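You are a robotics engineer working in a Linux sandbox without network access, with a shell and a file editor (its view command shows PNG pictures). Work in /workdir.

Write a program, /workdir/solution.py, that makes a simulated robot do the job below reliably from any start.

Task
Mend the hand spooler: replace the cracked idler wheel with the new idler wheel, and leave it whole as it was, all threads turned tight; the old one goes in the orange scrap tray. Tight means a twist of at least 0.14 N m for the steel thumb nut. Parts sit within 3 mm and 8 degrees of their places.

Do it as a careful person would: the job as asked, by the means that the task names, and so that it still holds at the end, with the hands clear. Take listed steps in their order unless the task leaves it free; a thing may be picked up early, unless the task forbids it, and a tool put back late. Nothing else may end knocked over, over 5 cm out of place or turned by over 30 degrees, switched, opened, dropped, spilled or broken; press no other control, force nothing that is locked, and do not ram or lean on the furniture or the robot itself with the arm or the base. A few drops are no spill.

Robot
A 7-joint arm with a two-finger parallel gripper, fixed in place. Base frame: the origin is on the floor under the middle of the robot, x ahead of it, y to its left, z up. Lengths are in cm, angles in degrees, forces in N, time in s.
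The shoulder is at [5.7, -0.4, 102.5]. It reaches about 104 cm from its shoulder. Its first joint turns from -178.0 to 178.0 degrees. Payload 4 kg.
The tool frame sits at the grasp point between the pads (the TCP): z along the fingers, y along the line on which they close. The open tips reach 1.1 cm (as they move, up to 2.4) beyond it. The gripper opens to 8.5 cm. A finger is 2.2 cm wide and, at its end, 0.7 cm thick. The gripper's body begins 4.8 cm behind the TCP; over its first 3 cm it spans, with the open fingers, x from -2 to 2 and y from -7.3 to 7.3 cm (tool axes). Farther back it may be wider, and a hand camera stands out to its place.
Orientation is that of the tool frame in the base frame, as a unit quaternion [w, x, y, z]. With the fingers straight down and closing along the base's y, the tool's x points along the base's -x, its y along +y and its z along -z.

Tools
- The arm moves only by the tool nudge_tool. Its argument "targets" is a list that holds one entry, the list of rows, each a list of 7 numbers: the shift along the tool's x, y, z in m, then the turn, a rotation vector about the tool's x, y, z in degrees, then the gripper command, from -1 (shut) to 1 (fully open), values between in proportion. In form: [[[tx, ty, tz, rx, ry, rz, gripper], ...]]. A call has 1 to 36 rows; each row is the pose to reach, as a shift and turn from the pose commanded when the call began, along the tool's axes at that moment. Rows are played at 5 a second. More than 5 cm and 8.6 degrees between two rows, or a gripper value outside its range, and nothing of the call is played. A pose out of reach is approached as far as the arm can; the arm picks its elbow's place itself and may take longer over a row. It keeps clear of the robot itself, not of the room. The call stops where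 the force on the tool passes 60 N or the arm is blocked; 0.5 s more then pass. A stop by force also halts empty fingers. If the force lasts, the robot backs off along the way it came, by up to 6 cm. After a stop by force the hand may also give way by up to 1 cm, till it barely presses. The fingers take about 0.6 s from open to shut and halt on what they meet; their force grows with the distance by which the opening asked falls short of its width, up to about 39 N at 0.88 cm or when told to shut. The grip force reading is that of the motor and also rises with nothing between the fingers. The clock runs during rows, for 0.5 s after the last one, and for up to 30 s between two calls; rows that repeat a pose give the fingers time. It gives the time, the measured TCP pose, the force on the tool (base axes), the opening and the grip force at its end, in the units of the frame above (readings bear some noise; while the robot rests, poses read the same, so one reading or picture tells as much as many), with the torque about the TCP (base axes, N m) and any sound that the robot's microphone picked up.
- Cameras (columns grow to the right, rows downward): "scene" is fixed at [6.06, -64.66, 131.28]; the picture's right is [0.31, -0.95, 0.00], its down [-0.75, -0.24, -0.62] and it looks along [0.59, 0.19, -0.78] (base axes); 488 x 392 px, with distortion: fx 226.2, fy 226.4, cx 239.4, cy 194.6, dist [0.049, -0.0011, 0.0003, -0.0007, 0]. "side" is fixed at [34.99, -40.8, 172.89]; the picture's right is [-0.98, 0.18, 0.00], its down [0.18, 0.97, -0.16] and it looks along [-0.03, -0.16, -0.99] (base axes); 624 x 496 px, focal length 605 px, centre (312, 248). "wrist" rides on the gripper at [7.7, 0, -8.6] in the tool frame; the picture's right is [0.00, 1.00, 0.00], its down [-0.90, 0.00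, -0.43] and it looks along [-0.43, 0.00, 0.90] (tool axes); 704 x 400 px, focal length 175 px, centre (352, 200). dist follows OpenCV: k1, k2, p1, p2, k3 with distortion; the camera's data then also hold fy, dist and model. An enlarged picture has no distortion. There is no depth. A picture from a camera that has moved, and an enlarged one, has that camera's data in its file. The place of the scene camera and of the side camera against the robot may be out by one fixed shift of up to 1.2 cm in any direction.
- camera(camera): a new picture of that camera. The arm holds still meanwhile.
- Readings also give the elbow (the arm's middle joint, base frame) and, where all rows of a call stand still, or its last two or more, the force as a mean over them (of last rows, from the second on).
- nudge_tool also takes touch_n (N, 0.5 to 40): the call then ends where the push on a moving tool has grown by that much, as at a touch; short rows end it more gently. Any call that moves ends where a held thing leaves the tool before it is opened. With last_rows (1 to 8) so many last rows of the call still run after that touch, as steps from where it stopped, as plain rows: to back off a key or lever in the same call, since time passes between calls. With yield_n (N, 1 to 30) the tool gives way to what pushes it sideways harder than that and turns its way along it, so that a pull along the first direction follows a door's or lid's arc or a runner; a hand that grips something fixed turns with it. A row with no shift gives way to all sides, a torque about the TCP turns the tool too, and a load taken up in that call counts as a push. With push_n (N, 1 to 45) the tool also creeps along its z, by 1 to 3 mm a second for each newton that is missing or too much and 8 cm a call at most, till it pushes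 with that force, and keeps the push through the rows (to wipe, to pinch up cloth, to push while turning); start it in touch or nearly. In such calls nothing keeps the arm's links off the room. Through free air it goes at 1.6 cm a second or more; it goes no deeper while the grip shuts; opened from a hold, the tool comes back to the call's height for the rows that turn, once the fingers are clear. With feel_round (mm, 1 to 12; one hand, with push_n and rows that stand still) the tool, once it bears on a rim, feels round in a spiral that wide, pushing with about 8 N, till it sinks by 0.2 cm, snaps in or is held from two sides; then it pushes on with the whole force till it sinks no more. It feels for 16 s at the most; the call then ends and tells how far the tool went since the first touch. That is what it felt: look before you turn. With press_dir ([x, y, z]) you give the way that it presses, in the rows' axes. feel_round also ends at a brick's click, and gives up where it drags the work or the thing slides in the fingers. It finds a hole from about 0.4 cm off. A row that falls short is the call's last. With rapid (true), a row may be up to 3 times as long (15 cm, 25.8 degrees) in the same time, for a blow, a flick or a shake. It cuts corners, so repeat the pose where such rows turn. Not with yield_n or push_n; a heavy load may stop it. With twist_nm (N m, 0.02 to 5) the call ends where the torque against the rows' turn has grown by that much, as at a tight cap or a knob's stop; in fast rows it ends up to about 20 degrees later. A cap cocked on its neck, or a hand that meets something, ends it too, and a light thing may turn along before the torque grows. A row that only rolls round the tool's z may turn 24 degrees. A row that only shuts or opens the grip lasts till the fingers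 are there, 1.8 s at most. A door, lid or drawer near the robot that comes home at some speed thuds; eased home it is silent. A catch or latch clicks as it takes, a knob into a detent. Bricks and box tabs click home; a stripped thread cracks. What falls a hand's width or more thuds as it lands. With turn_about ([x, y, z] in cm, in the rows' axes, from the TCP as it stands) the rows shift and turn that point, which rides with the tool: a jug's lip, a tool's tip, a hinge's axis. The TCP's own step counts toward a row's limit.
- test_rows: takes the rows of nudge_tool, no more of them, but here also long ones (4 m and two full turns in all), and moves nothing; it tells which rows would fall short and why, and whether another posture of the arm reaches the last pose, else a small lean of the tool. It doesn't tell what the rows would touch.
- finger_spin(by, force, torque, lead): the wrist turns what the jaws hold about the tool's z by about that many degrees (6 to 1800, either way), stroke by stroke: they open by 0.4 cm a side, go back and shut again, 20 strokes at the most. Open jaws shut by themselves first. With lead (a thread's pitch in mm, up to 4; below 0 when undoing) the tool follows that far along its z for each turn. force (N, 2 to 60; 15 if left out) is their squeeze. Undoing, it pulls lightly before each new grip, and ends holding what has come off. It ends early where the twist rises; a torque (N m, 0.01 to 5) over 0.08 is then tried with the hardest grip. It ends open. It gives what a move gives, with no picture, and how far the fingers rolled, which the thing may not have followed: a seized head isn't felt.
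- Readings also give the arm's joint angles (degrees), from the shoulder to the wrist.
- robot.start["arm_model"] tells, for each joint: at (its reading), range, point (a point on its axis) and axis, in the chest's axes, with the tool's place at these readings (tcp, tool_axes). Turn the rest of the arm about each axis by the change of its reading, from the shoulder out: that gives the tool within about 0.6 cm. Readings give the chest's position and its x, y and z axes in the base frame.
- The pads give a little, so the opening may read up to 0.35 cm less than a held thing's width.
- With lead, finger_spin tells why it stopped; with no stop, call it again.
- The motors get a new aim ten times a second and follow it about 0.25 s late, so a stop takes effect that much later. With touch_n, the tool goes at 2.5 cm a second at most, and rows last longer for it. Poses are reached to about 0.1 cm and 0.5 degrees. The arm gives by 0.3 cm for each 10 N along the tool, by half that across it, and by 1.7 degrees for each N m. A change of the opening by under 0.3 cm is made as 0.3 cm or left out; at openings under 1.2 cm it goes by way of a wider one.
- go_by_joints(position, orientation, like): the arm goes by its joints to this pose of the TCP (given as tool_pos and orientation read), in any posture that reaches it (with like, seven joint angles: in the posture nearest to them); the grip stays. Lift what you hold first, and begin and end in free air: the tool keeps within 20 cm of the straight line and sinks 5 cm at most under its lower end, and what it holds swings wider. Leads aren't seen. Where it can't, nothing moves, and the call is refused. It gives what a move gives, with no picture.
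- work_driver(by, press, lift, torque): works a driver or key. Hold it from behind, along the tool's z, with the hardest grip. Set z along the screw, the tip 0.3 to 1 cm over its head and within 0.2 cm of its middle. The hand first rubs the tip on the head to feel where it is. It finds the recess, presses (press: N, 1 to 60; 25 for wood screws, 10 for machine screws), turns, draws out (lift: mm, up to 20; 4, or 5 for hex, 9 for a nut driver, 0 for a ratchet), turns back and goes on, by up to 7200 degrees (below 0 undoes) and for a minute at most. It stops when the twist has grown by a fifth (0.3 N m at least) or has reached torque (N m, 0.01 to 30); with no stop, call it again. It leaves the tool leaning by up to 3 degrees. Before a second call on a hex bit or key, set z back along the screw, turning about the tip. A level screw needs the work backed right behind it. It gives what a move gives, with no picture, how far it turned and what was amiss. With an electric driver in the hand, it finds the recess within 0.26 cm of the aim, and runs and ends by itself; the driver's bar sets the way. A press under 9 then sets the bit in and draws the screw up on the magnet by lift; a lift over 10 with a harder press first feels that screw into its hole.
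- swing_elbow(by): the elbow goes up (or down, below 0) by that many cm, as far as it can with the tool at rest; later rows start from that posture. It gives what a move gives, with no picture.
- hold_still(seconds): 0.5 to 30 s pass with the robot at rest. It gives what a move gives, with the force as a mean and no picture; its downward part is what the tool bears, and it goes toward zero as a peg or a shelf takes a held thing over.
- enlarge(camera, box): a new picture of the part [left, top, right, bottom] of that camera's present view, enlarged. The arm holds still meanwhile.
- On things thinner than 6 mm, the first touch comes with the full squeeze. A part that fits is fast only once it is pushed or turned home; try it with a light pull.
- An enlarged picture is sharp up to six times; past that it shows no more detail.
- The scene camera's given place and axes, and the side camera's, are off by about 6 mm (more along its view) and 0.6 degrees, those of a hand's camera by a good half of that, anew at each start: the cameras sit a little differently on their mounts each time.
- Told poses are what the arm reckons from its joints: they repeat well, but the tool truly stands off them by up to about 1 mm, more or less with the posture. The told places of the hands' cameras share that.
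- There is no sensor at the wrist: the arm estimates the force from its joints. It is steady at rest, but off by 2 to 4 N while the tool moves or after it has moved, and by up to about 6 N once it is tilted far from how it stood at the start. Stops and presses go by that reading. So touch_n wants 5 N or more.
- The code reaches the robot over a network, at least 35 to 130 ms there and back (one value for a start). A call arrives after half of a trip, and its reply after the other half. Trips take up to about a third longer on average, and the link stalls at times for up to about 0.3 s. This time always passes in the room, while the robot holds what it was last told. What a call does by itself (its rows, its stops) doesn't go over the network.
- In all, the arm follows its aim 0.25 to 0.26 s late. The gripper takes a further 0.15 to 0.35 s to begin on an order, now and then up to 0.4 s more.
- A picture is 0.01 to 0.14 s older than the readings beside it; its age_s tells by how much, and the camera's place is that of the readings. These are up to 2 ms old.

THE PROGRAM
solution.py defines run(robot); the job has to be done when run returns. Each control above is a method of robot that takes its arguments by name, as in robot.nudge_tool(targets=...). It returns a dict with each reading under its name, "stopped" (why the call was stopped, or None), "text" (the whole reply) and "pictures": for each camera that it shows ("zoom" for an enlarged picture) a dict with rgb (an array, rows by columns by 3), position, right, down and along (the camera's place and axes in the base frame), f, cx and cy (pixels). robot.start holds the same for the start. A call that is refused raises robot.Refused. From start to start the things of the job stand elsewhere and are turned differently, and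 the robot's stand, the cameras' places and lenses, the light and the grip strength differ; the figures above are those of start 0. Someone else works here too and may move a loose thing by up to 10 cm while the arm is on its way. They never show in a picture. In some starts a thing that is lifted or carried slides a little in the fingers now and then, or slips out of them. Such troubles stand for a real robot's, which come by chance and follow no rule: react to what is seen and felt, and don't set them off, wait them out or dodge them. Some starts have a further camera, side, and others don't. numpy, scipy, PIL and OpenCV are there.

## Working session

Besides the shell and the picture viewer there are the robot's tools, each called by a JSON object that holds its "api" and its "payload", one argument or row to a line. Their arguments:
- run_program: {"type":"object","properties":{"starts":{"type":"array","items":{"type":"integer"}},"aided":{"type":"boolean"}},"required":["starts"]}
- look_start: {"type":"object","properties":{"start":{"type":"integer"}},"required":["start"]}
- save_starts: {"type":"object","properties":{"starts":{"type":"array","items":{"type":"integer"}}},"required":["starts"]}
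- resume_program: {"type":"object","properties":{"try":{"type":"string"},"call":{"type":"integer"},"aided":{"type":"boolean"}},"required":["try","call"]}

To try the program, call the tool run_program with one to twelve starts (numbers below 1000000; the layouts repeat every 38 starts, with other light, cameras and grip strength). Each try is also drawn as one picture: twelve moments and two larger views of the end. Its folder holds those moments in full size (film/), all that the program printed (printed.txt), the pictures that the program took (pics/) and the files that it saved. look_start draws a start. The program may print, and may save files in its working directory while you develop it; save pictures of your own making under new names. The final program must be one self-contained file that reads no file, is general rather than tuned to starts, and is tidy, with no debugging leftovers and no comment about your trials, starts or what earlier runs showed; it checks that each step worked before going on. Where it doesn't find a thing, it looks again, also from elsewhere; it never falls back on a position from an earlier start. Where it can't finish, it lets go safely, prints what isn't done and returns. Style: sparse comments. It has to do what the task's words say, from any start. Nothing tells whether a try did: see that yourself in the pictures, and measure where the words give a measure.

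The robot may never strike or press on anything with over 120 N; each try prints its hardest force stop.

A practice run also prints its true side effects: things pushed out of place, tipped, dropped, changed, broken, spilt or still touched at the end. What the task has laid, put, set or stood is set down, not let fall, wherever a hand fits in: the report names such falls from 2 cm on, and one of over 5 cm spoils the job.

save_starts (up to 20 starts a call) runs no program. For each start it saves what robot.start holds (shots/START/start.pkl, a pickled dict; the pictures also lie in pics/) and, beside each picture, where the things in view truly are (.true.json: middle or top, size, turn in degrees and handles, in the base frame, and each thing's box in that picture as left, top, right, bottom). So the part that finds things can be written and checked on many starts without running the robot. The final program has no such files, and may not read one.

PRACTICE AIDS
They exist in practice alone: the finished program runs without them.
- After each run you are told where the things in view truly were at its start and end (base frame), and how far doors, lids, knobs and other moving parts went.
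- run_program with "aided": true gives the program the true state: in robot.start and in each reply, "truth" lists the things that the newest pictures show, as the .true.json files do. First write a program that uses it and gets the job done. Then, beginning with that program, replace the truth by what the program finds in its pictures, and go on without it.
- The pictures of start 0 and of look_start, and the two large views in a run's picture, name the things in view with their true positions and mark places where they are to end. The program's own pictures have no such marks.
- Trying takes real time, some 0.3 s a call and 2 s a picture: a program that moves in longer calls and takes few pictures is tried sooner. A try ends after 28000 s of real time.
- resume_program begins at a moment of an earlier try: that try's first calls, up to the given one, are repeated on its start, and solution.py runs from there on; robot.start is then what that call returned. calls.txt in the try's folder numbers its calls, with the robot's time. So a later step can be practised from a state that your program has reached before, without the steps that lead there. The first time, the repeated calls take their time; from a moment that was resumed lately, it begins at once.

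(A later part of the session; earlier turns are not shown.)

View /workdir/v/sc0.png

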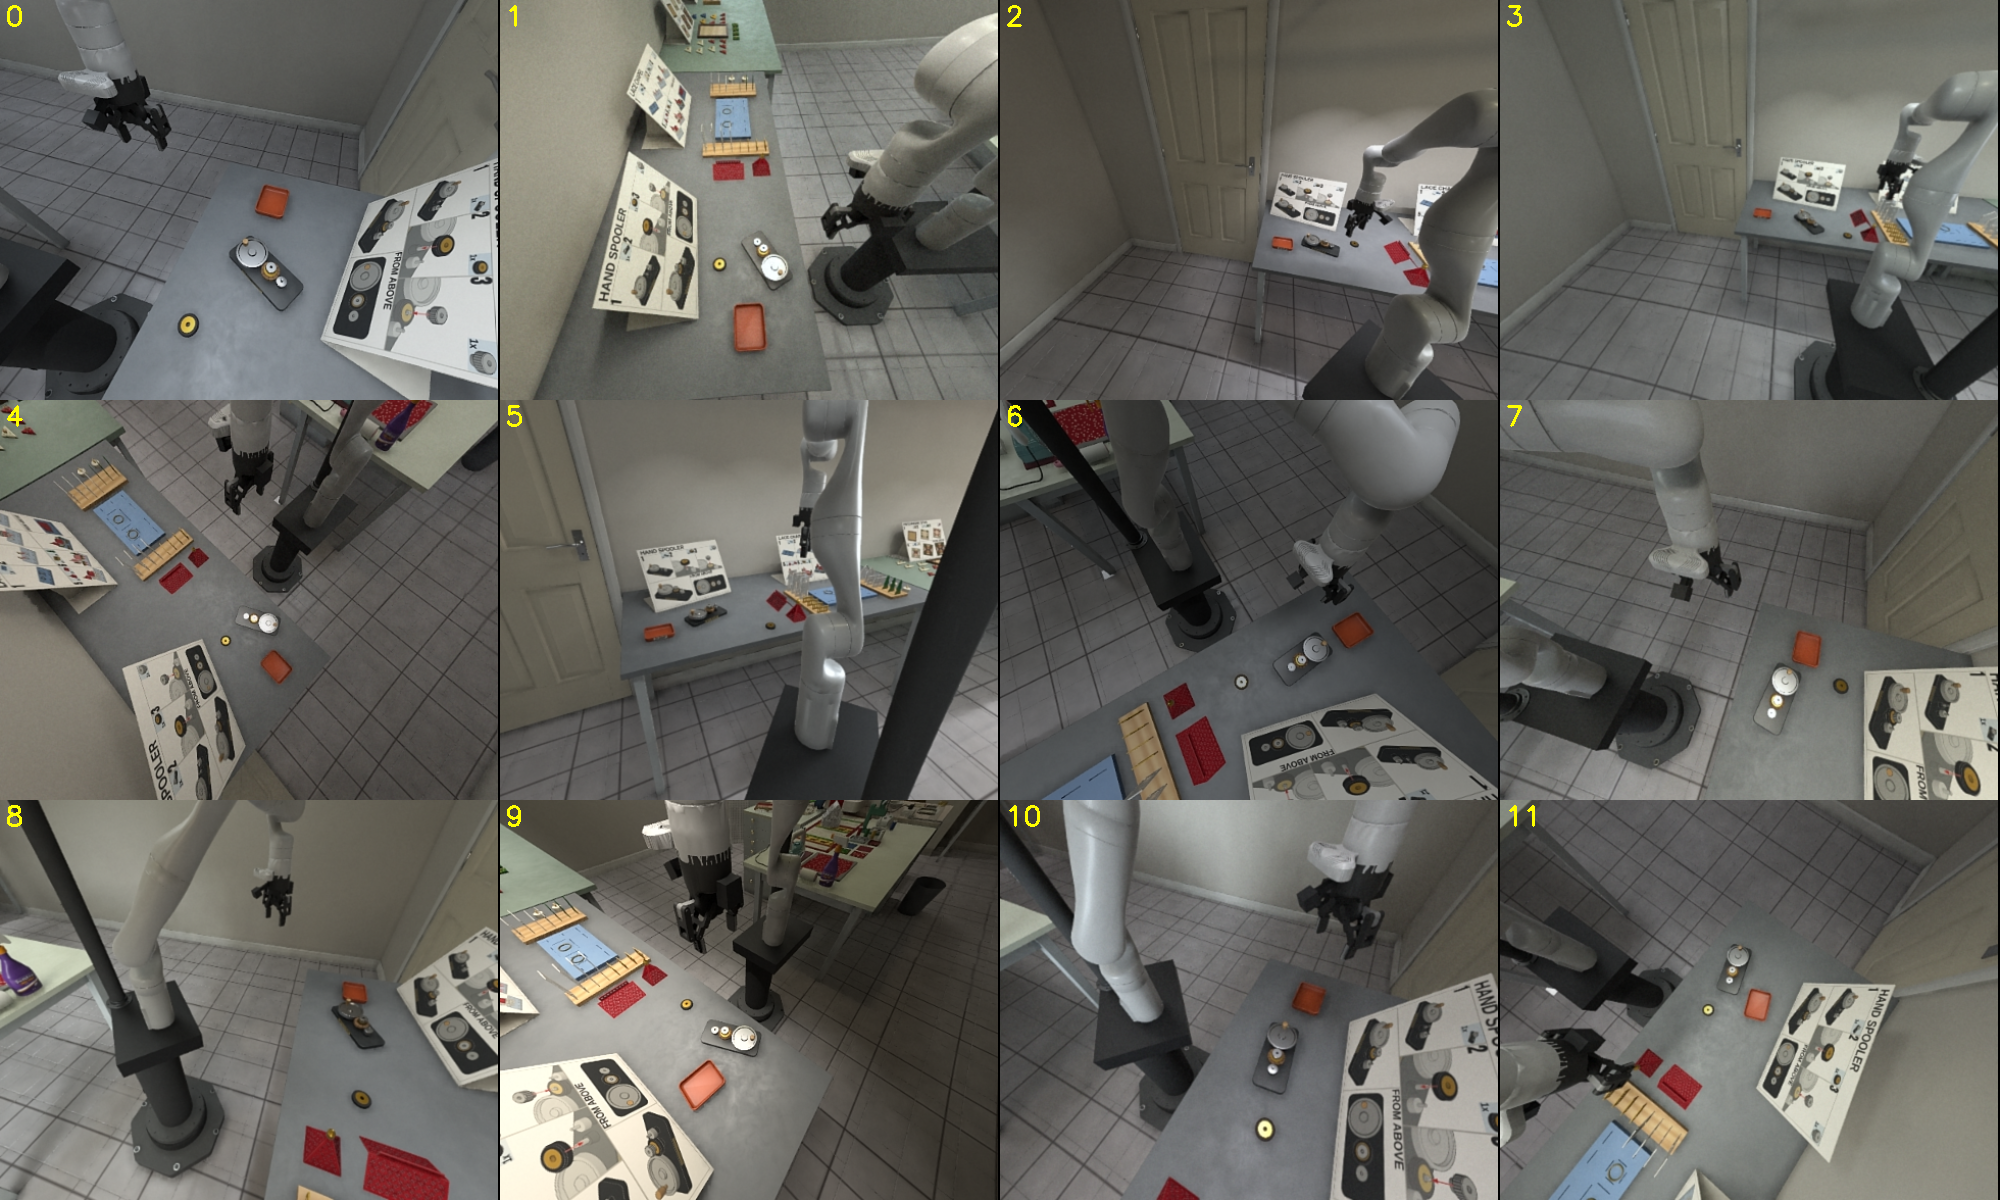

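View /workdir/v/si0.png

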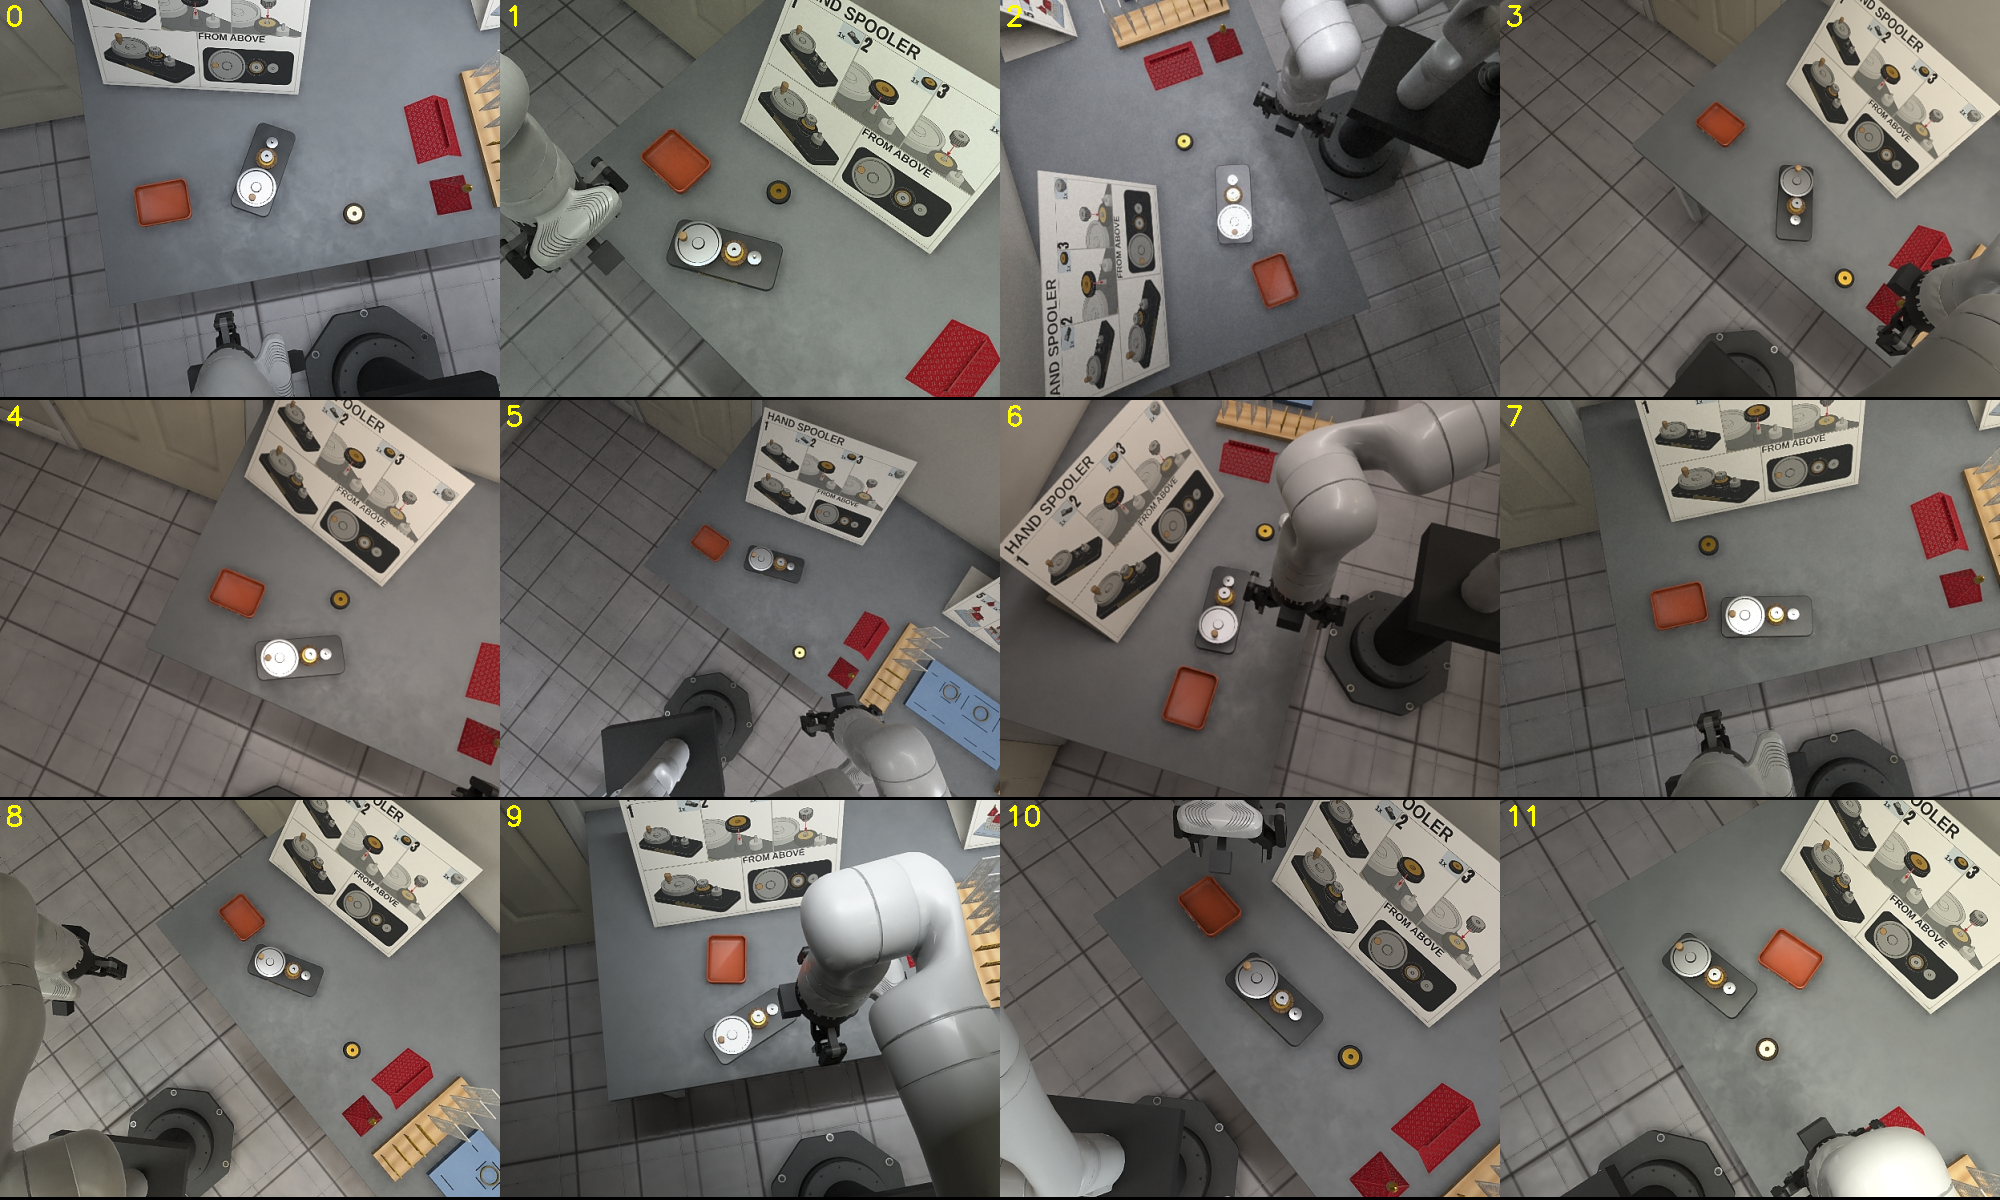

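View /workdir/v/w0.png

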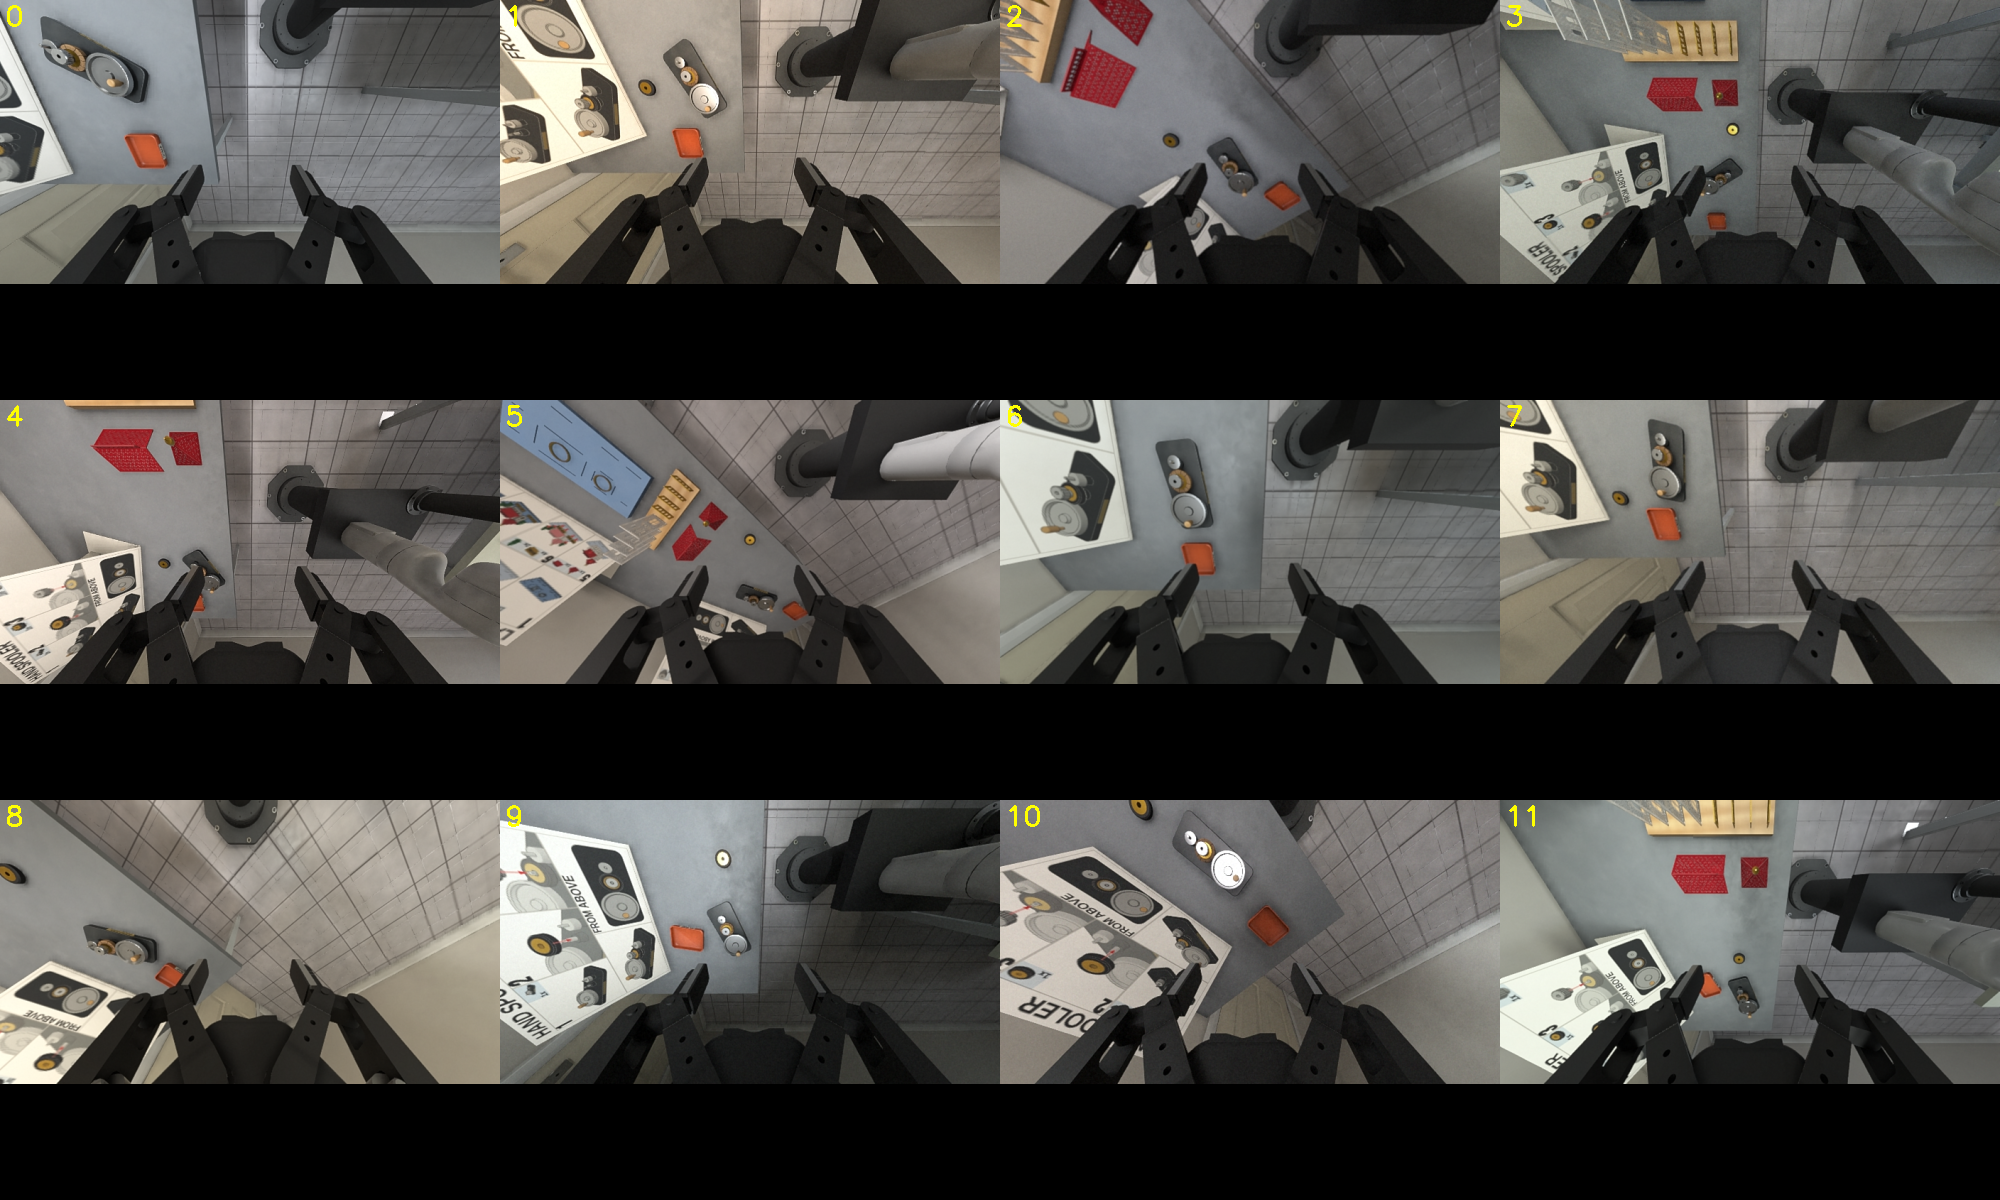

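{"api": "save_starts", "payload": {
  "starts": [28,29,30,31,32,33,34,35,36,37,38,39,40,41,42,43,44,45,46,47]
}}

```text
shots/28: start.pkl, pics/000_scene.true.json, pics/000_wrist.true.json, pics/000_side.true.json
shots/29: start.pkl, pics/000_scene.true.json, pics/000_wrist.true.json, pics/000_side.true.json
shots/30: start.pkl, pics/000_scene.true.json, pics/000_wrist.true.json, pics/000_side.true.json
shots/31: start.pkl, pics/000_scene.true.json, pics/000_wrist.true.json, pics/000_side.true.json
shots/32: start.pkl, pics/000_scene.true.json, pics/000_wrist.true.json, pics/000_side.true.json
shots/33: start.pkl, pics/000_scene.true.json, pics/000_wrist.true.json, pics/000_side.true.json
shots/34: start.pkl, pics/000_scene.true.json, pics/000_wrist.true.json, pics/000_side.true.json
shots/35: start.pkl, pics/000_scene.true.json, pics/000_wrist.true.json, pics/000_side.true.json
shots/36: start.pkl, pics/000_scene.true.json, pics/000_wrist.true.json, pics/000_side.true.json
shots/37: start.pkl, pics/000_scene.true.json, pics/000_wrist.true.json, pics/000_side.true.json
shots/38: start.pkl, pics/000_scene.true.json, pics/000_wrist.true.json, pics/000_side.true.json
shots/39: start.pkl, pics/000_scene.true.json, pics/000_wrist.true.json, pics/000_side.true.json
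shots/40: start.pkl, pics/000_scene.true.json, pics/000_wrist.true.json, pics/000_side.true.json
shots/41: start.pkl, pics/000_scene.true.json, pics/000_wrist.true.json, pics/000_side.true.json
shots/42: start.pkl, pics/000_scene.true.json, pics/000_wrist.true.json, pics/000_side.true.json
shots/43: start.pkl, pics/000_scene.true.json, pics/000_wrist.true.json, pics/000_side.true.json
shots/44: start.pkl, pics/000_scene.true.json, pics/000_wrist.true.json, pics/000_side.true.json
shots/45: start.pkl, pics/000_scene.true.json, pics/000_wrist.true.json, pics/000_side.true.json
shots/46: start.pkl, pics/000_scene.true.json, pics/000_wrist.true.json, pics/000_side.true.json
shots/47: start.pkl, pics/000_scene.true.json, pics/000_wrist.true.json, pics/000_side.true.json
```

{"api": "look_start", "payload": {
  "start": 1
}}

```text
clock: 0.0
tool_pos: [18.04, -42.27, 104.79]
orientation: [0.0, 0.0, 1.0, 0.001]
force: [0.0, -0.1, -0.3]
moment: [0.01, 0.0, 0.01]
grip_width: 8.52
finger_force: 0.1
joint angles: [-74.0, 18.4, 0.4, 83.9, -0.1, 77.8, -105.6]
elbow: [9.09, -12.9, 142.4]
chest position: [-0.01, -0.01, 102.48]
chest axes: [[1.0, 0.0, 0.0], [0.0, 1.0, 0.0], [0.0, 0.0, 1.0]]
pictures: runs/004_start1/pics/000_scene.png, runs/004_start1/pics/000_wrist.png, runs/004_start1/pics/000_side.png
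```

```bash
cd /workdir; cat > tab2.py <<'E'
import pickle,json,glob,os,sys
import numpy as np
def truth(s):
    T={}
    for f in glob.glob(f'shots/{s}/pics/*.true.json'):
        for t in json.load(open(f))['things']: T[t['name']]=t
    return T
if __name__=='__main__':
  for s in sorted(int(x) for x in os.listdir('shots')):
    d=pickle.load(open(f'shots/{s}/start.pkl','rb'))
    T=truth(s)
    g=lambda n:(T[n].get('centre',T[n].get('top')),T[n].get('yaw')) if n in T else None
    print(s,d['tool_pos'],list(d['pictures']),'nut',g('steel thumb nut'),'new',g('new idler wheel'),'tray',g('tray'),'leaf',g('hand spooler leaflet'))
E
python3 tab2.py; python3 - <<'E'
import sys; sys.path.insert(0,'/workdir')
from tab2 import *
os.chdir('/workdir')
S={}
for s in os.listdir('shots'):
    for n,t in truth(s).items(): S.setdefault(n,set()).add((str(t.get('size')),str(t.get('foot_top_z'))))
for n,v in S.items(): print(n,v)
E
```

```text
0 [39.52, -29.02, 98.14] ['scene', 'wrist', 'side'] nut ([27.5, -63.4, 78.9], -120.0) new ([11.8, -49.4, 74.6], -13.0) tray ([50.0, -58.7, 74.4], 180.0) leaf None
1 [18.04, -42.27, 104.79] ['scene', 'wrist', 'side'] nut ([9.6, -58.0, 78.9], -152.0) new ([12.3, -72.2, 74.6], 48.0) tray ([30.0, -63.7, 74.4], 180.0) leaf None
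2 [34.27, -24.16, 98.34] ['scene', 'wrist', 'side'] nut ([48.8, -30.2, 78.9], -152.0) new ([41.6, -46.9, 74.6], -128.0) tray ([62.7, -13.2, 74.4], -135.0) leaf None
3 [-3.77, -37.44, 105.43] ['scene', 'wrist', 'side'] nut ([21.1, -48.4, 78.9], 127.0) new ([2.2, -43.1, 74.6], 10.0) tray ([50.0, -53.7, 74.4], -180.0) leaf None
4 [-3.45, -37.46, 107.42] ['scene', 'wrist', 'side'] nut ([20.2, -56.7, 78.9], -152.0) new ([18.3, -71.6, 74.6], -55.0) tray ([40.0, -63.7, 74.4], 180.0) leaf None
5 [18.92, -42.98, 108.1] ['scene', 'wrist', 'side'] nut ([58.8, -41.5, 78.9], -115.0) new ([30.1, -43.0, 74.6], -21.0) tray ([69.8, -20.3, 74.4], -135.0) leaf None
6 [31.42, -39.08, 98.99] ['scene', 'wrist', 'side'] nut ([23.7, -53.2, 78.9], -175.0) new ([4.8, -49.6, 74.6], 83.0) tray ([45.0, -53.7, 74.4], 180.0) leaf ([15.9, -76.2, 87.3], 166.0)
7 [29.9, -34.93, 107.44] ['scene', 'wrist', 'side'] nut ([16.0, -57.2, 78.9], 168.0) new ([26.5, -75.5, 74.6], -91.0) tray ([35.0, -63.7, 74.4], 180.0) leaf None
8 [54.03, 5.53, 99.56] ['scene', 'wrist', 'side'] nut ([63.2, -34.8, 78.9], -106.0) new ([44.8, -51.9, 74.6], -5.0) tray ([76.9, -20.3, 74.4], -135.0) leaf None
9 [15.51, -43.28, 107.12] ['scene', 'wrist', 'side'] nut ([21.3, -50.8, 78.9], -156.0) new ([1.7, -50.8, 74.6], 86.0) tray ([25.6, -65.5, 74.4], -100.0) leaf None
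10 [50.77, -19.32, 103.38] ['scene', 'wrist', 'side'] nut ([37.0, -29.0, 78.9], -129.0) new ([28.5, -42.5, 74.6], -168.0) tray ([55.6, -13.2, 74.4], -135.0) leaf ([56.6, -47.1, 87.3], -131.0)
11 [0.96, -45.98, 105.14] ['scene', 'wrist', 'side'] nut ([35.2, -48.9, 78.9], -162.0) new ([18.5, -50.0, 74.6], 18.0) tray ([31.0, -63.6, 74.4], -158.0) leaf None
12 [-9.95, -36.31, 105.49] ['scene', 'wrist', 'side'] nut ([19.3, -64.6, 78.9], -152.0) new ([13.8, -47.0, 74.6], 72.0) tray ([45.0, -58.7, 74.4], -180.0) leaf None
13 [22.96, -39.81, 108.91] ['scene', 'wrist', 'side'] nut ([41.8, -34.1, 78.9], 179.0) new ([33.7, -52.6, 74.6], 8.0) tray ([62.7, -20.3, 74.4], -135.0) leaf None
14 [31.24, -33.72, 104.59] ['scene', 'wrist', 'side'] nut ([42.4, -47.7, 78.9], -129.0) new ([24.4, -47.5, 74.6], -57.0) tray ([57.3, -32.3, 74.4], 63.0) leaf ([60.5, -59.2, 87.3], -130.0)
15 [-9.7, -41.46, 102.98] ['scene', 'wrist', 'side'] nut ([7.4, -52.9, 78.9], 179.0) new ([0.1, -67.7, 74.6], 179.0) tray ([24.2, -64.9, 74.4], -92.0) leaf None
16 [-6.16, -45.63, 100.78] ['scene', 'wrist', 'side'] nut ([18.7, -44.7, 78.9], 135.0) new ([4.1, -61.2, 74.6], 75.0) tray ([45.0, -48.7, 74.4], 180.0) leaf None
17 [43.15, -15.8, 108.86] ['scene', 'wrist', 'side'] nut ([22.4, -50.8, 78.9], -156.0) new ([29.4, -67.0, 74.6], -31.0) tray ([45.0, -58.7, 74.4], 180.0) leaf None
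18 [51.73, -16.65, 98.08] ['scene', 'wrist', 'side'] nut ([26.0, -49.5, 78.9], 150.0) new ([4.1, -51.3, 74.6], -37.0) tray ([45.0, -53.7, 74.4], -180.0) leaf None
19 [45.56, -29.62, 105.02] ['scene', 'wrist', 'side'] nut ([25.8, -45.9, 78.9], 144.0) new ([8.9, -58.0, 74.6], 173.0) tray ([45.0, -53.7, 74.4], 180.0) leaf None
20 [48.93, -7.38, 98.96] ['scene', 'wrist', 'side'] nut ([53.9, -41.4, 78.9], -122.0) new ([31.2, -38.7, 74.6], -6.0) tray ([43.0, -31.3, 74.4], 79.0) leaf None
21 [41.62, -19.52, 107.28] ['scene', 'wrist', 'side'] nut ([42.6, -35.2, 78.9], -136.0) new ([29.4, -41.0, 74.6], -24.0) tray ([55.6, -13.2, 74.4], -135.0) leaf ([58.4, -46.6, 87.3], -141.0)
22 [20.29, -41.26, 99.75] ['scene', 'wrist', 'side'] nut ([9.5, -62.5, 78.9], 176.0) new ([11.7, -45.0, 74.6], 87.0) tray ([30.0, -58.7, 74.4], 180.0) leaf None
23 [-14.26, -34.77, 108.44] ['scene', 'wrist', 'side'] nut ([17.7, -57.9, 78.9], -149.0) new ([-1.2, -59.6, 74.6], -161.0) tray ([45.0, -58.7, 74.4], 180.0) leaf None
24 [44.6, 11.22, 103.0] ['scene', 'wrist', 'side'] nut ([48.4, -28.2, 78.9], -179.0) new ([34.7, -40.1, 74.6], 158.0) tray ([62.7, -13.2, 74.4], -135.0) leaf None
25 [51.52, -17.34, 98.98] ['scene', 'wrist', 'side'] nut ([43.1, -47.7, 78.9], -158.0) new ([52.7, -20.6, 74.6], -99.0) tray ([66.3, -16.8, 74.4], -135.0) leaf None
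26 [-0.01, -37.62, 106.5] ['scene', 'wrist', 'side'] nut ([14.2, -48.5, 78.9], -174.0) new ([32.9, -58.8, 74.6], 153.0) tray ([17.6, -63.0, 74.4], -88.0) leaf None
27 [5.21, -42.39, 107.46] ['scene', 'wrist', 'side'] nut ([9.3, -66.5, 78.9], 156.0) new ([9.5, -46.3, 74.6], 23.0) tray ([40.0, -58.7, 74.4], 180.0) leaf None
28 [47.43, -26.68, 101.43] ['scene', 'wrist', 'side'] nut ([49.0, -31.4, 78.9], -132.0) new ([38.3, -45.6, 74.6], -155.0) tray ([66.3, -16.8, 74.4], -135.0) leaf ([78.4, -51.8, 87.3], -119.0)
29 [-4.02, -37.36, 107.31] ['scene', 'wrist', 'side'] nut ([28.8, -61.8, 78.9], -162.0) new ([12.3, -71.6, 74.6], -3.0) tray ([50.0, -58.7, 74.4], 180.0) leaf None
30 [45.36, -30.24, 106.85] ['scene', 'wrist', 'side'] nut ([26.0, -48.4, 78.9], -147.0) new ([3.7, -43.1, 74.6], 48.0) tray ([45.0, -53.7, 74.4], -180.0) leaf None
31 [20.61, -44.63, 102.29] ['scene', 'wrist', 'side'] nut ([42.9, -32.3, 78.9], -117.0) new ([29.3, -39.4, 74.6], -10.0) tray ([62.7, -13.2, 74.4], -135.0) leaf None
32 [9.13, -40.84, 103.69] ['scene', 'wrist', 'side'] nut ([36.1, -45.7, 78.9], 177.0) new ([27.2, -54.8, 74.6], 166.0) tray ([37.4, -58.5, 74.4], -177.0) leaf None
33 [-6.42, -37.0, 105.4] ['scene', 'wrist', 'side'] nut ([21.9, -66.3, 78.9], -137.0) new ([4.3, -69.4, 74.6], 12.0) tray ([45.0, -68.7, 74.4], 180.0) leaf None
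34 [52.06, 15.6, 100.45] ['scene', 'wrist', 'side'] nut ([51.0, -24.5, 78.9], 163.0) new ([34.1, -36.8, 74.6], 120.0) tray ([66.3, -9.7, 74.4], -135.0) leaf None
35 [49.71, -18.97, 101.03] ['scene', 'wrist', 'side'] nut ([28.5, -49.5, 78.9], -139.0) new ([8.4, -46.0, 74.6], -17.0) tray ([50.0, -53.7, 74.4], 180.0) leaf None
36 [23.7, -39.42, 107.59] ['scene', 'wrist', 'side'] nut ([19.5, -63.4, 78.9], -166.0) new ([-1.2, -58.0, 74.6], -18.0) tray ([15.0, -44.7, 74.4], -132.0) leaf None
37 [44.34, 1.96, 106.32] ['scene', 'wrist', 'side'] nut ([61.7, -40.5, 78.9], -114.0) new ([40.6, -48.6, 74.6], -124.0) tray ([76.9, -20.3, 74.4], -135.0) leaf None
38 [-11.91, -44.39, 102.4] ['scene', 'wrist', 'side'] nut ([27.5, -63.4, 78.9], -120.0) new ([11.8, -49.4, 74.6], -13.0) tray ([50.0, -58.7, 74.4], 180.0) leaf None
39 [14.74, -43.56, 106.76] ['scene', 'wrist', 'side'] nut ([9.6, -58.0, 78.9], -152.0) new ([12.3, -72.2, 74.6], 48.0) tray ([30.0, -63.7, 74.4], 180.0) leaf None
40 [54.33, 0.25, 100.53] ['scene', 'wrist', 'side'] nut ([48.8, -30.2, 78.9], -152.0) new ([41.6, -46.9, 74.6], -128.0) tray ([62.7, -13.2, 74.4], -135.0) leaf None
41 [51.38, -17.63, 98.23] ['scene', 'wrist', 'side'] nut ([21.1, -48.4, 78.9], 127.0) new ([2.2, -43.1, 74.6], 10.0) tray ([50.0, -53.7, 74.4], 180.0) leaf None
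42 [28.9, -35.78, 105.89] ['scene', 'wrist', 'side'] nut ([20.2, -56.7, 78.9], -152.0) new ([18.3, -71.6, 74.6], -55.0) tray ([40.0, -63.7, 74.4], 180.0) leaf None
43 [51.87, -16.07, 100.32] ['scene', 'wrist', 'side'] nut ([58.8, -41.5, 78.9], -115.0) new ([30.1, -43.0, 74.6], -21.0) tray ([69.8, -20.3, 74.4], -135.0) leaf None
44 [5.23, -49.14, 100.12] ['scene', 'wrist', 'side'] nut ([23.7, -53.2, 78.9], -175.0) new ([4.8, -49.6, 74.6], 83.0) tray ([45.0, -53.7, 74.4], -180.0) leaf ([15.9, -76.2, 87.3], 166.0)
45 [-17.02, -42.71, 98.45] ['scene', 'wrist', 'side'] nut ([16.0, -57.2, 78.9], 168.0) new ([26.5, -75.5, 74.6], -91.0) tray ([35.0, -63.7, 74.4], 180.0) leaf None
46 [53.47, -10.03, 100.76] ['scene', 'wrist', 'side'] nut ([63.2, -34.8, 78.9], -106.0) new ([44.8, -51.9, 74.6], -5.0) tray ([76.9, -20.3, 74.4], -135.0) leaf None
47 [-2.11, -45.95, 104.25] ['scene', 'wrist', 'side'] nut ([21.3, -50.8, 78.9], -156.0) new ([1.7, -50.8, 74.6], 86.0) tray ([25.6, -65.5, 74.4], -100.0) leaf None
hand spooler {('[19.0, 8.5, 4.7]', '[74.0, 78.7]')}
new idler wheel {('[4.4, 4.4, 1.2]', '[74.0, 75.2]')}
steel thumb nut {('[2.5, 2.5, 1.7]', '[78.1, 79.8]')}
cracked idler wheel {('[4.4, 4.4, 1.2]', '[76.8, 78.0]')}
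tray {('[9.8, 7.2]', 'None')}
lace spire {('[7.4, 7.4, 9.8]', '[74.0, 83.8]')}
lace fence {('[5.8, 0.2, 4.2]', '[74.6, 78.9]')}
tall lace wall {('[5.0, 0.2, 13.0]', '[74.7, 87.6]')}
lace roof {('[12.8, 9.6, 6.6]', '[74.0, 80.6]')}
bobbin pulley {('None', 'None')}
narrow panel holder {('[8.0, 29.6, 1.8]', '[74.0, 75.8]')}
crank wheel {('None', 'None')}
orange scrap tray {('[11.0, 8.5, 2.0]', '[74.0, 76.0]')}
hand spooler leaflet {('[42.0, 19.3, 26.5]', '[74.0, 100.5]')}
```

```bash
cd /workdir; mkdir -p dev; cat > dev/base.py <<'E'
import math, pickle
import numpy as np
import cv2
from scipy.spatial.transform import Rotation as Rot

def quat_R(q):
    return Rot.from_quat([q[1], q[2], q[3], q[0]]).as_matrix()

def down(yaw):
    """yaw: heading of the tool's x (the camera's side), degrees."""
    c, s = math.cos(math.radians(yaw)), math.sin(math.radians(yaw))
    return np.array([[c, s, 0], [s, -c, 0], [0, 0, -1.0]])

def gcmd(w):
    return float(np.clip(w / 8.5 * 2 - 1, -1, 1))

class Arm:
    def __init__(s, robot):
        s.r = robot; s.last = robot.start; s.g = 1.0; s.log = []
    @property
    def p(s): return np.array(s.last['tool_pos'], float)
    @property
    def R(s): return quat_R(s.last['orientation'])
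    def note(s, tag, r):
        if 'tool_pos' in r: s.last = r
        print('##', tag, ' | '.join(l for l in r['text'].split('\n') if not l.startswith(('chest', 'elbow', 'truth'))))
        return r
    def move(s, p=None, R=None, g=None, step=4.0, astep=8.0, hold=0, **kw):
        p0, R0 = s.p, s.R
        p = p0 if p is None else np.array(p, float); R = R0 if R is None else R
        if g is not None: s.g = g
        d = R0.T @ (p - p0); w = Rot.from_matrix(R0.T @ R).as_rotvec(degrees=True)
        n = max(1, math.ceil(np.linalg.norm(d) / step), math.ceil(np.linalg.norm(w) / astep))
        rows = [[*(d * k / n / 100), *(w * k / n), s.g] for k in range(1, n + 1)]
        rows += [rows[-1]] * hold
        r = s.note('move', s.r.nudge_tool(targets=[[list(map(float, x)) for x in rows[:36]]], **kw))
        if n > 36 and not r['stopped']: return s.move(p, R, g, step, astep, hold, **kw)
        return r
    def cam(s, c='wrist'):
        r = s.r.camera(camera=c); return r['pictures'][c]
    def zoom(s, box, c='wrist'):
        r = s.r.enlarge(camera=c, box=[float(x) for x in box]); return r['pictures']['zoom']
    def zoom_at(s, P, half, c='wrist', pic=None):
        pic = pic or s.cam(c)
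        u, v = project(pic, P)
        return s.zoom([u - half, v - half, u + half, v + half], c)

def project(pic, P):
    d = np.asarray(P, float) - pic['position']
    z = d @ pic['along']
    return pic['cx'] + pic['f'] * (d @ pic['right']) / z, pic['cy'] + pic['f'] * (d @ pic['down']) / z

def truth(r):
    t = r['truth']
    if isinstance(t, dict): t = t['things']
    return {x['name']: x for x in t}
E
cat dev/base.py > solution.py; cat >> solution.py <<'E'

def run(robot):
    a = Arm(robot)
    print(robot.start.keys()); print(robot.start['truth'])
    T = truth(robot.start)
    nut = np.array(T['steel thumb nut']['centre']); new = np.array(T['new idler wheel']['centre'])
    yaw = T['hand spooler']['yaw']
    z = a.zoom([100, 0, 400, 130], 'side'); print({k: (v if k != 'rgb' else v.shape) for k, v in z.items()})
    z = a.zoom([300, 150, 488, 392], 'scene'); print({k: (v if k != 'rgb' else v.shape) for k, v in z.items()})
    r = a.move([nut[0], nut[1] + 5, 95], down(180)); print(r.keys(), r['pictures'].keys())
    z = a.zoom([0, 0, 300, 400]); print({k: (v if k != 'rgb' else v.shape) for k, v in z.items()})
    for y in (yaw + 270, yaw + 180, yaw + 90):
        a.move([nut[0], nut[1], 86], down(y))
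        z = a.zoom_at(nut, 60); print({k: (v if k != 'rgb' else v.shape) for k, v in z.items()})
    a.move([nut[0], nut[1], 83], down(yaw + 90))
    a.zoom_at(nut, 60)
    a.move([nut[0], nut[1], 88], down(yaw + 180))
    a.move([new[0], new[1], 88], down(yaw + 180))
    a.move([new[0], new[1], 79], down(yaw + 180))
    a.zoom_at(new, 60)
    a.move([new[0], new[1], 88], down(yaw + 180))
    for w in (4.4, 2.5, 0):
        a.move(g=gcmd(w), hold=3); a.cam()
E
```

```text
(no output)
```

{"api": "run_program", "payload": {
  "starts": [0],
  "aided": true
}}

```text
start 0: the program ran to its end; ended at 20 s after 28 calls; force stops 0; side effects: none; picture: runs/005_start0/film.png
truly, at the start (base frame, cm): hand spooler middle [28.4, -61.9, 76.4], turned -120.0 degrees; new idler wheel middle [11.8, -49.4, 74.6], turned -13.0 degrees; steel thumb nut middle [27.5, -63.4, 78.9], turned -120.0 degrees; cracked idler wheel middle [27.5, -63.4, 77.4], turned -120.0 degrees; tray top [50.0, -58.7, 74.4], turned 180.0 degrees; crank wheel middle [30.7, -57.9, 77.4], turned to 0.0 degrees (shut 0.0, open 360.0); orange scrap tray middle [50.0, -58.7, 75.0], turned 180.0 degrees; bobbin pulley middle [25.8, -66.5, 77.5], turned to 0.0 degrees (shut 0.0, open 360.0)
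truly, at the end (base frame, cm): hand spooler middle [28.4, -61.9, 76.4], turned -120.0 degrees; new idler wheel middle [11.8, -49.4, 74.6], turned -13.0 degrees; steel thumb nut middle [27.5, -63.4, 78.9], turned -120.0 degrees; cracked idler wheel middle [27.5, -63.4, 77.4], turned -120.0 degrees; tray top [50.0, -58.7, 74.4], turned 180.0 degrees; crank wheel middle [30.7, -57.9, 77.4], turned to 0.0 degrees (shut 0.0, open 360.0); lace spire middle [-9.0, -49.7, 78.9], turned 180.0 degrees; bobbin pulley middle [25.8, -66.5, 77.5], turned to 0.0 degrees (shut 0.0, open 360.0); lace roof middle [-8.5, -63.7, 77.3], turned -90.0 degrees; lace fence middle [-21.0, -50.7, 76.8], turned -180.0 degrees; lace fence middle [-21.0, -46.9, 76.8], turned -180.0 degrees; lace fence middle [-21.0, -54.5, 76.8], turned -180.0 degrees; lace fence middle [-21.0, -58.3, 76.8], turned -180.0 degrees; tall lace wall middle [-21.0, -62.2, 81.1], turned -180.0 degrees; narrow panel holder middle [-21.0, -60.2, 74.9], turned 180.0 degrees; tall lace wall middle [-21.0, -66.0, 81.1], turned -180.0 degrees
truly, parts that move: crank wheel turns from 0 (shut) to 360 (open) degrees: 0 at the start, 0 to 0 on the way, 0 at the end; bobbin pulley turns from 0 (shut) to 360 (open) degrees: 0 at the start, 0 to 0 on the way, 0 at the end
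0.0]
## move clock: 9.7 | tool_pos: [27.58, -63.24, 85.95] | orientation: [-0.002, 0.722, 0.692, -0.002] | force: [1.0, -1.3, -0.2] | moment: [-0.05, 0.21, 0.11] | grip_width: 8.52 | finger_force: 0.1 | joint angles: [-50.5, 77.9, 95.9, 45.2, -85.1, 102.6, -175.6] | out of reach, approached as far as the arm can: row 1 (row 1: joint 7 at its end (1 is at the shoulder); short by 0.5 cm and 7.0 degrees) | joints allow a turn about the tool's z of: [0.0, -350.0]
## move clock: 11.4 | tool_pos: [11.85, -49.4, 88.03] | orientation: [0.005, 0.865, 0.501, 0.002] | force: [0.0, -1.4, -1.0] | moment: [0.19, 0.03, 0.12] | grip_width: 8.52 | finger_force: 0.1 | joint angles: [-43.2, 74.7, 103.2, 92.4, -74.4, 102.2, -160.8] | joints allow a turn about the tool's z of: [10.0, -360.0]
## move clock: 12.6 | tool_pos: [11.73, -49.38, 78.92] | orientation: [-0.002, 0.865, 0.502, -0.001] | force: [0.1, -0.8, 0.4] | moment: [-0.26, 0.13, 0.37] | grip_width: 8.52 | finger_force: 0.1 | joint angles: [-42.8, 83.0, 97.3, 96.6, -81.9, 96.3, -159.5] | joints allow a turn about the tool's z of: [10.0, -360.0]
## move clock: 13.9 | tool_pos: [11.79, -49.44, 88.09] | orientation: [-0.001, 0.867, 0.498, -0.002] | force: [-1.0, 0.2, -0.8] | moment: [-0.22, -0.16, 0.1] | grip_width: 8.52 | finger_force: 0.1 | joint angles: [-43.0, 74.8, 103.3, 91.9, -73.9, 102.1, -161.8] | joints allow a turn about the tool's z of: [10.0, -360.0]
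## move clock: 15.8 | tool_pos: [11.78, -49.41, 88.01] | orientation: [-0.001, 0.867, 0.498, -0.002] | force: [-1.0, -0.3, -1.3] | mean force: [-1.02, -0.29, -1.31] | moment: [-0.14, -0.09, 0.2] | grip_width: 4.41 | finger_force: 0.1 | joint angles: [-43.1, 74.8, 103.2, 91.9, -73.9, 102.0, -161.8] | joints allow a turn about the tool's z of: [10.0, -360.0]
## move clock: 17.6 | tool_pos: [11.79, -49.42, 88.01] | orientation: [-0.001, 0.867, 0.498, -0.002] | force: [-1.1, -0.3, -1.3] | mean force: [-1.05, -0.33, -1.33] | moment: [-0.14, -0.11, 0.2] | grip_width: 2.49 | finger_force: 0.1 | joint angles: [-43.1, 74.8, 103.2, 91.9, -73.9, 102.0, -161.8] | joints allow a turn about the tool's z of: [10.0, -360.0]
## move clock: 19.5 | tool_pos: [11.79, -49.41, 88.01] | orientation: [-0.001, 0.867, 0.498, -0.002] | force: [-1.1, -0.3, -1.3] | mean force: [-1.06, -0.33, -1.33] | moment: [-0.14, -0.11, 0.2] | grip_width: 0.0 | finger_force: 31.1 | joint angles: [-43.1, 74.8, 103.2, 91.9, -73.9, 102.0, -161.8] | joints allow a turn about the tool's z of: [10.0, -360.0]
```

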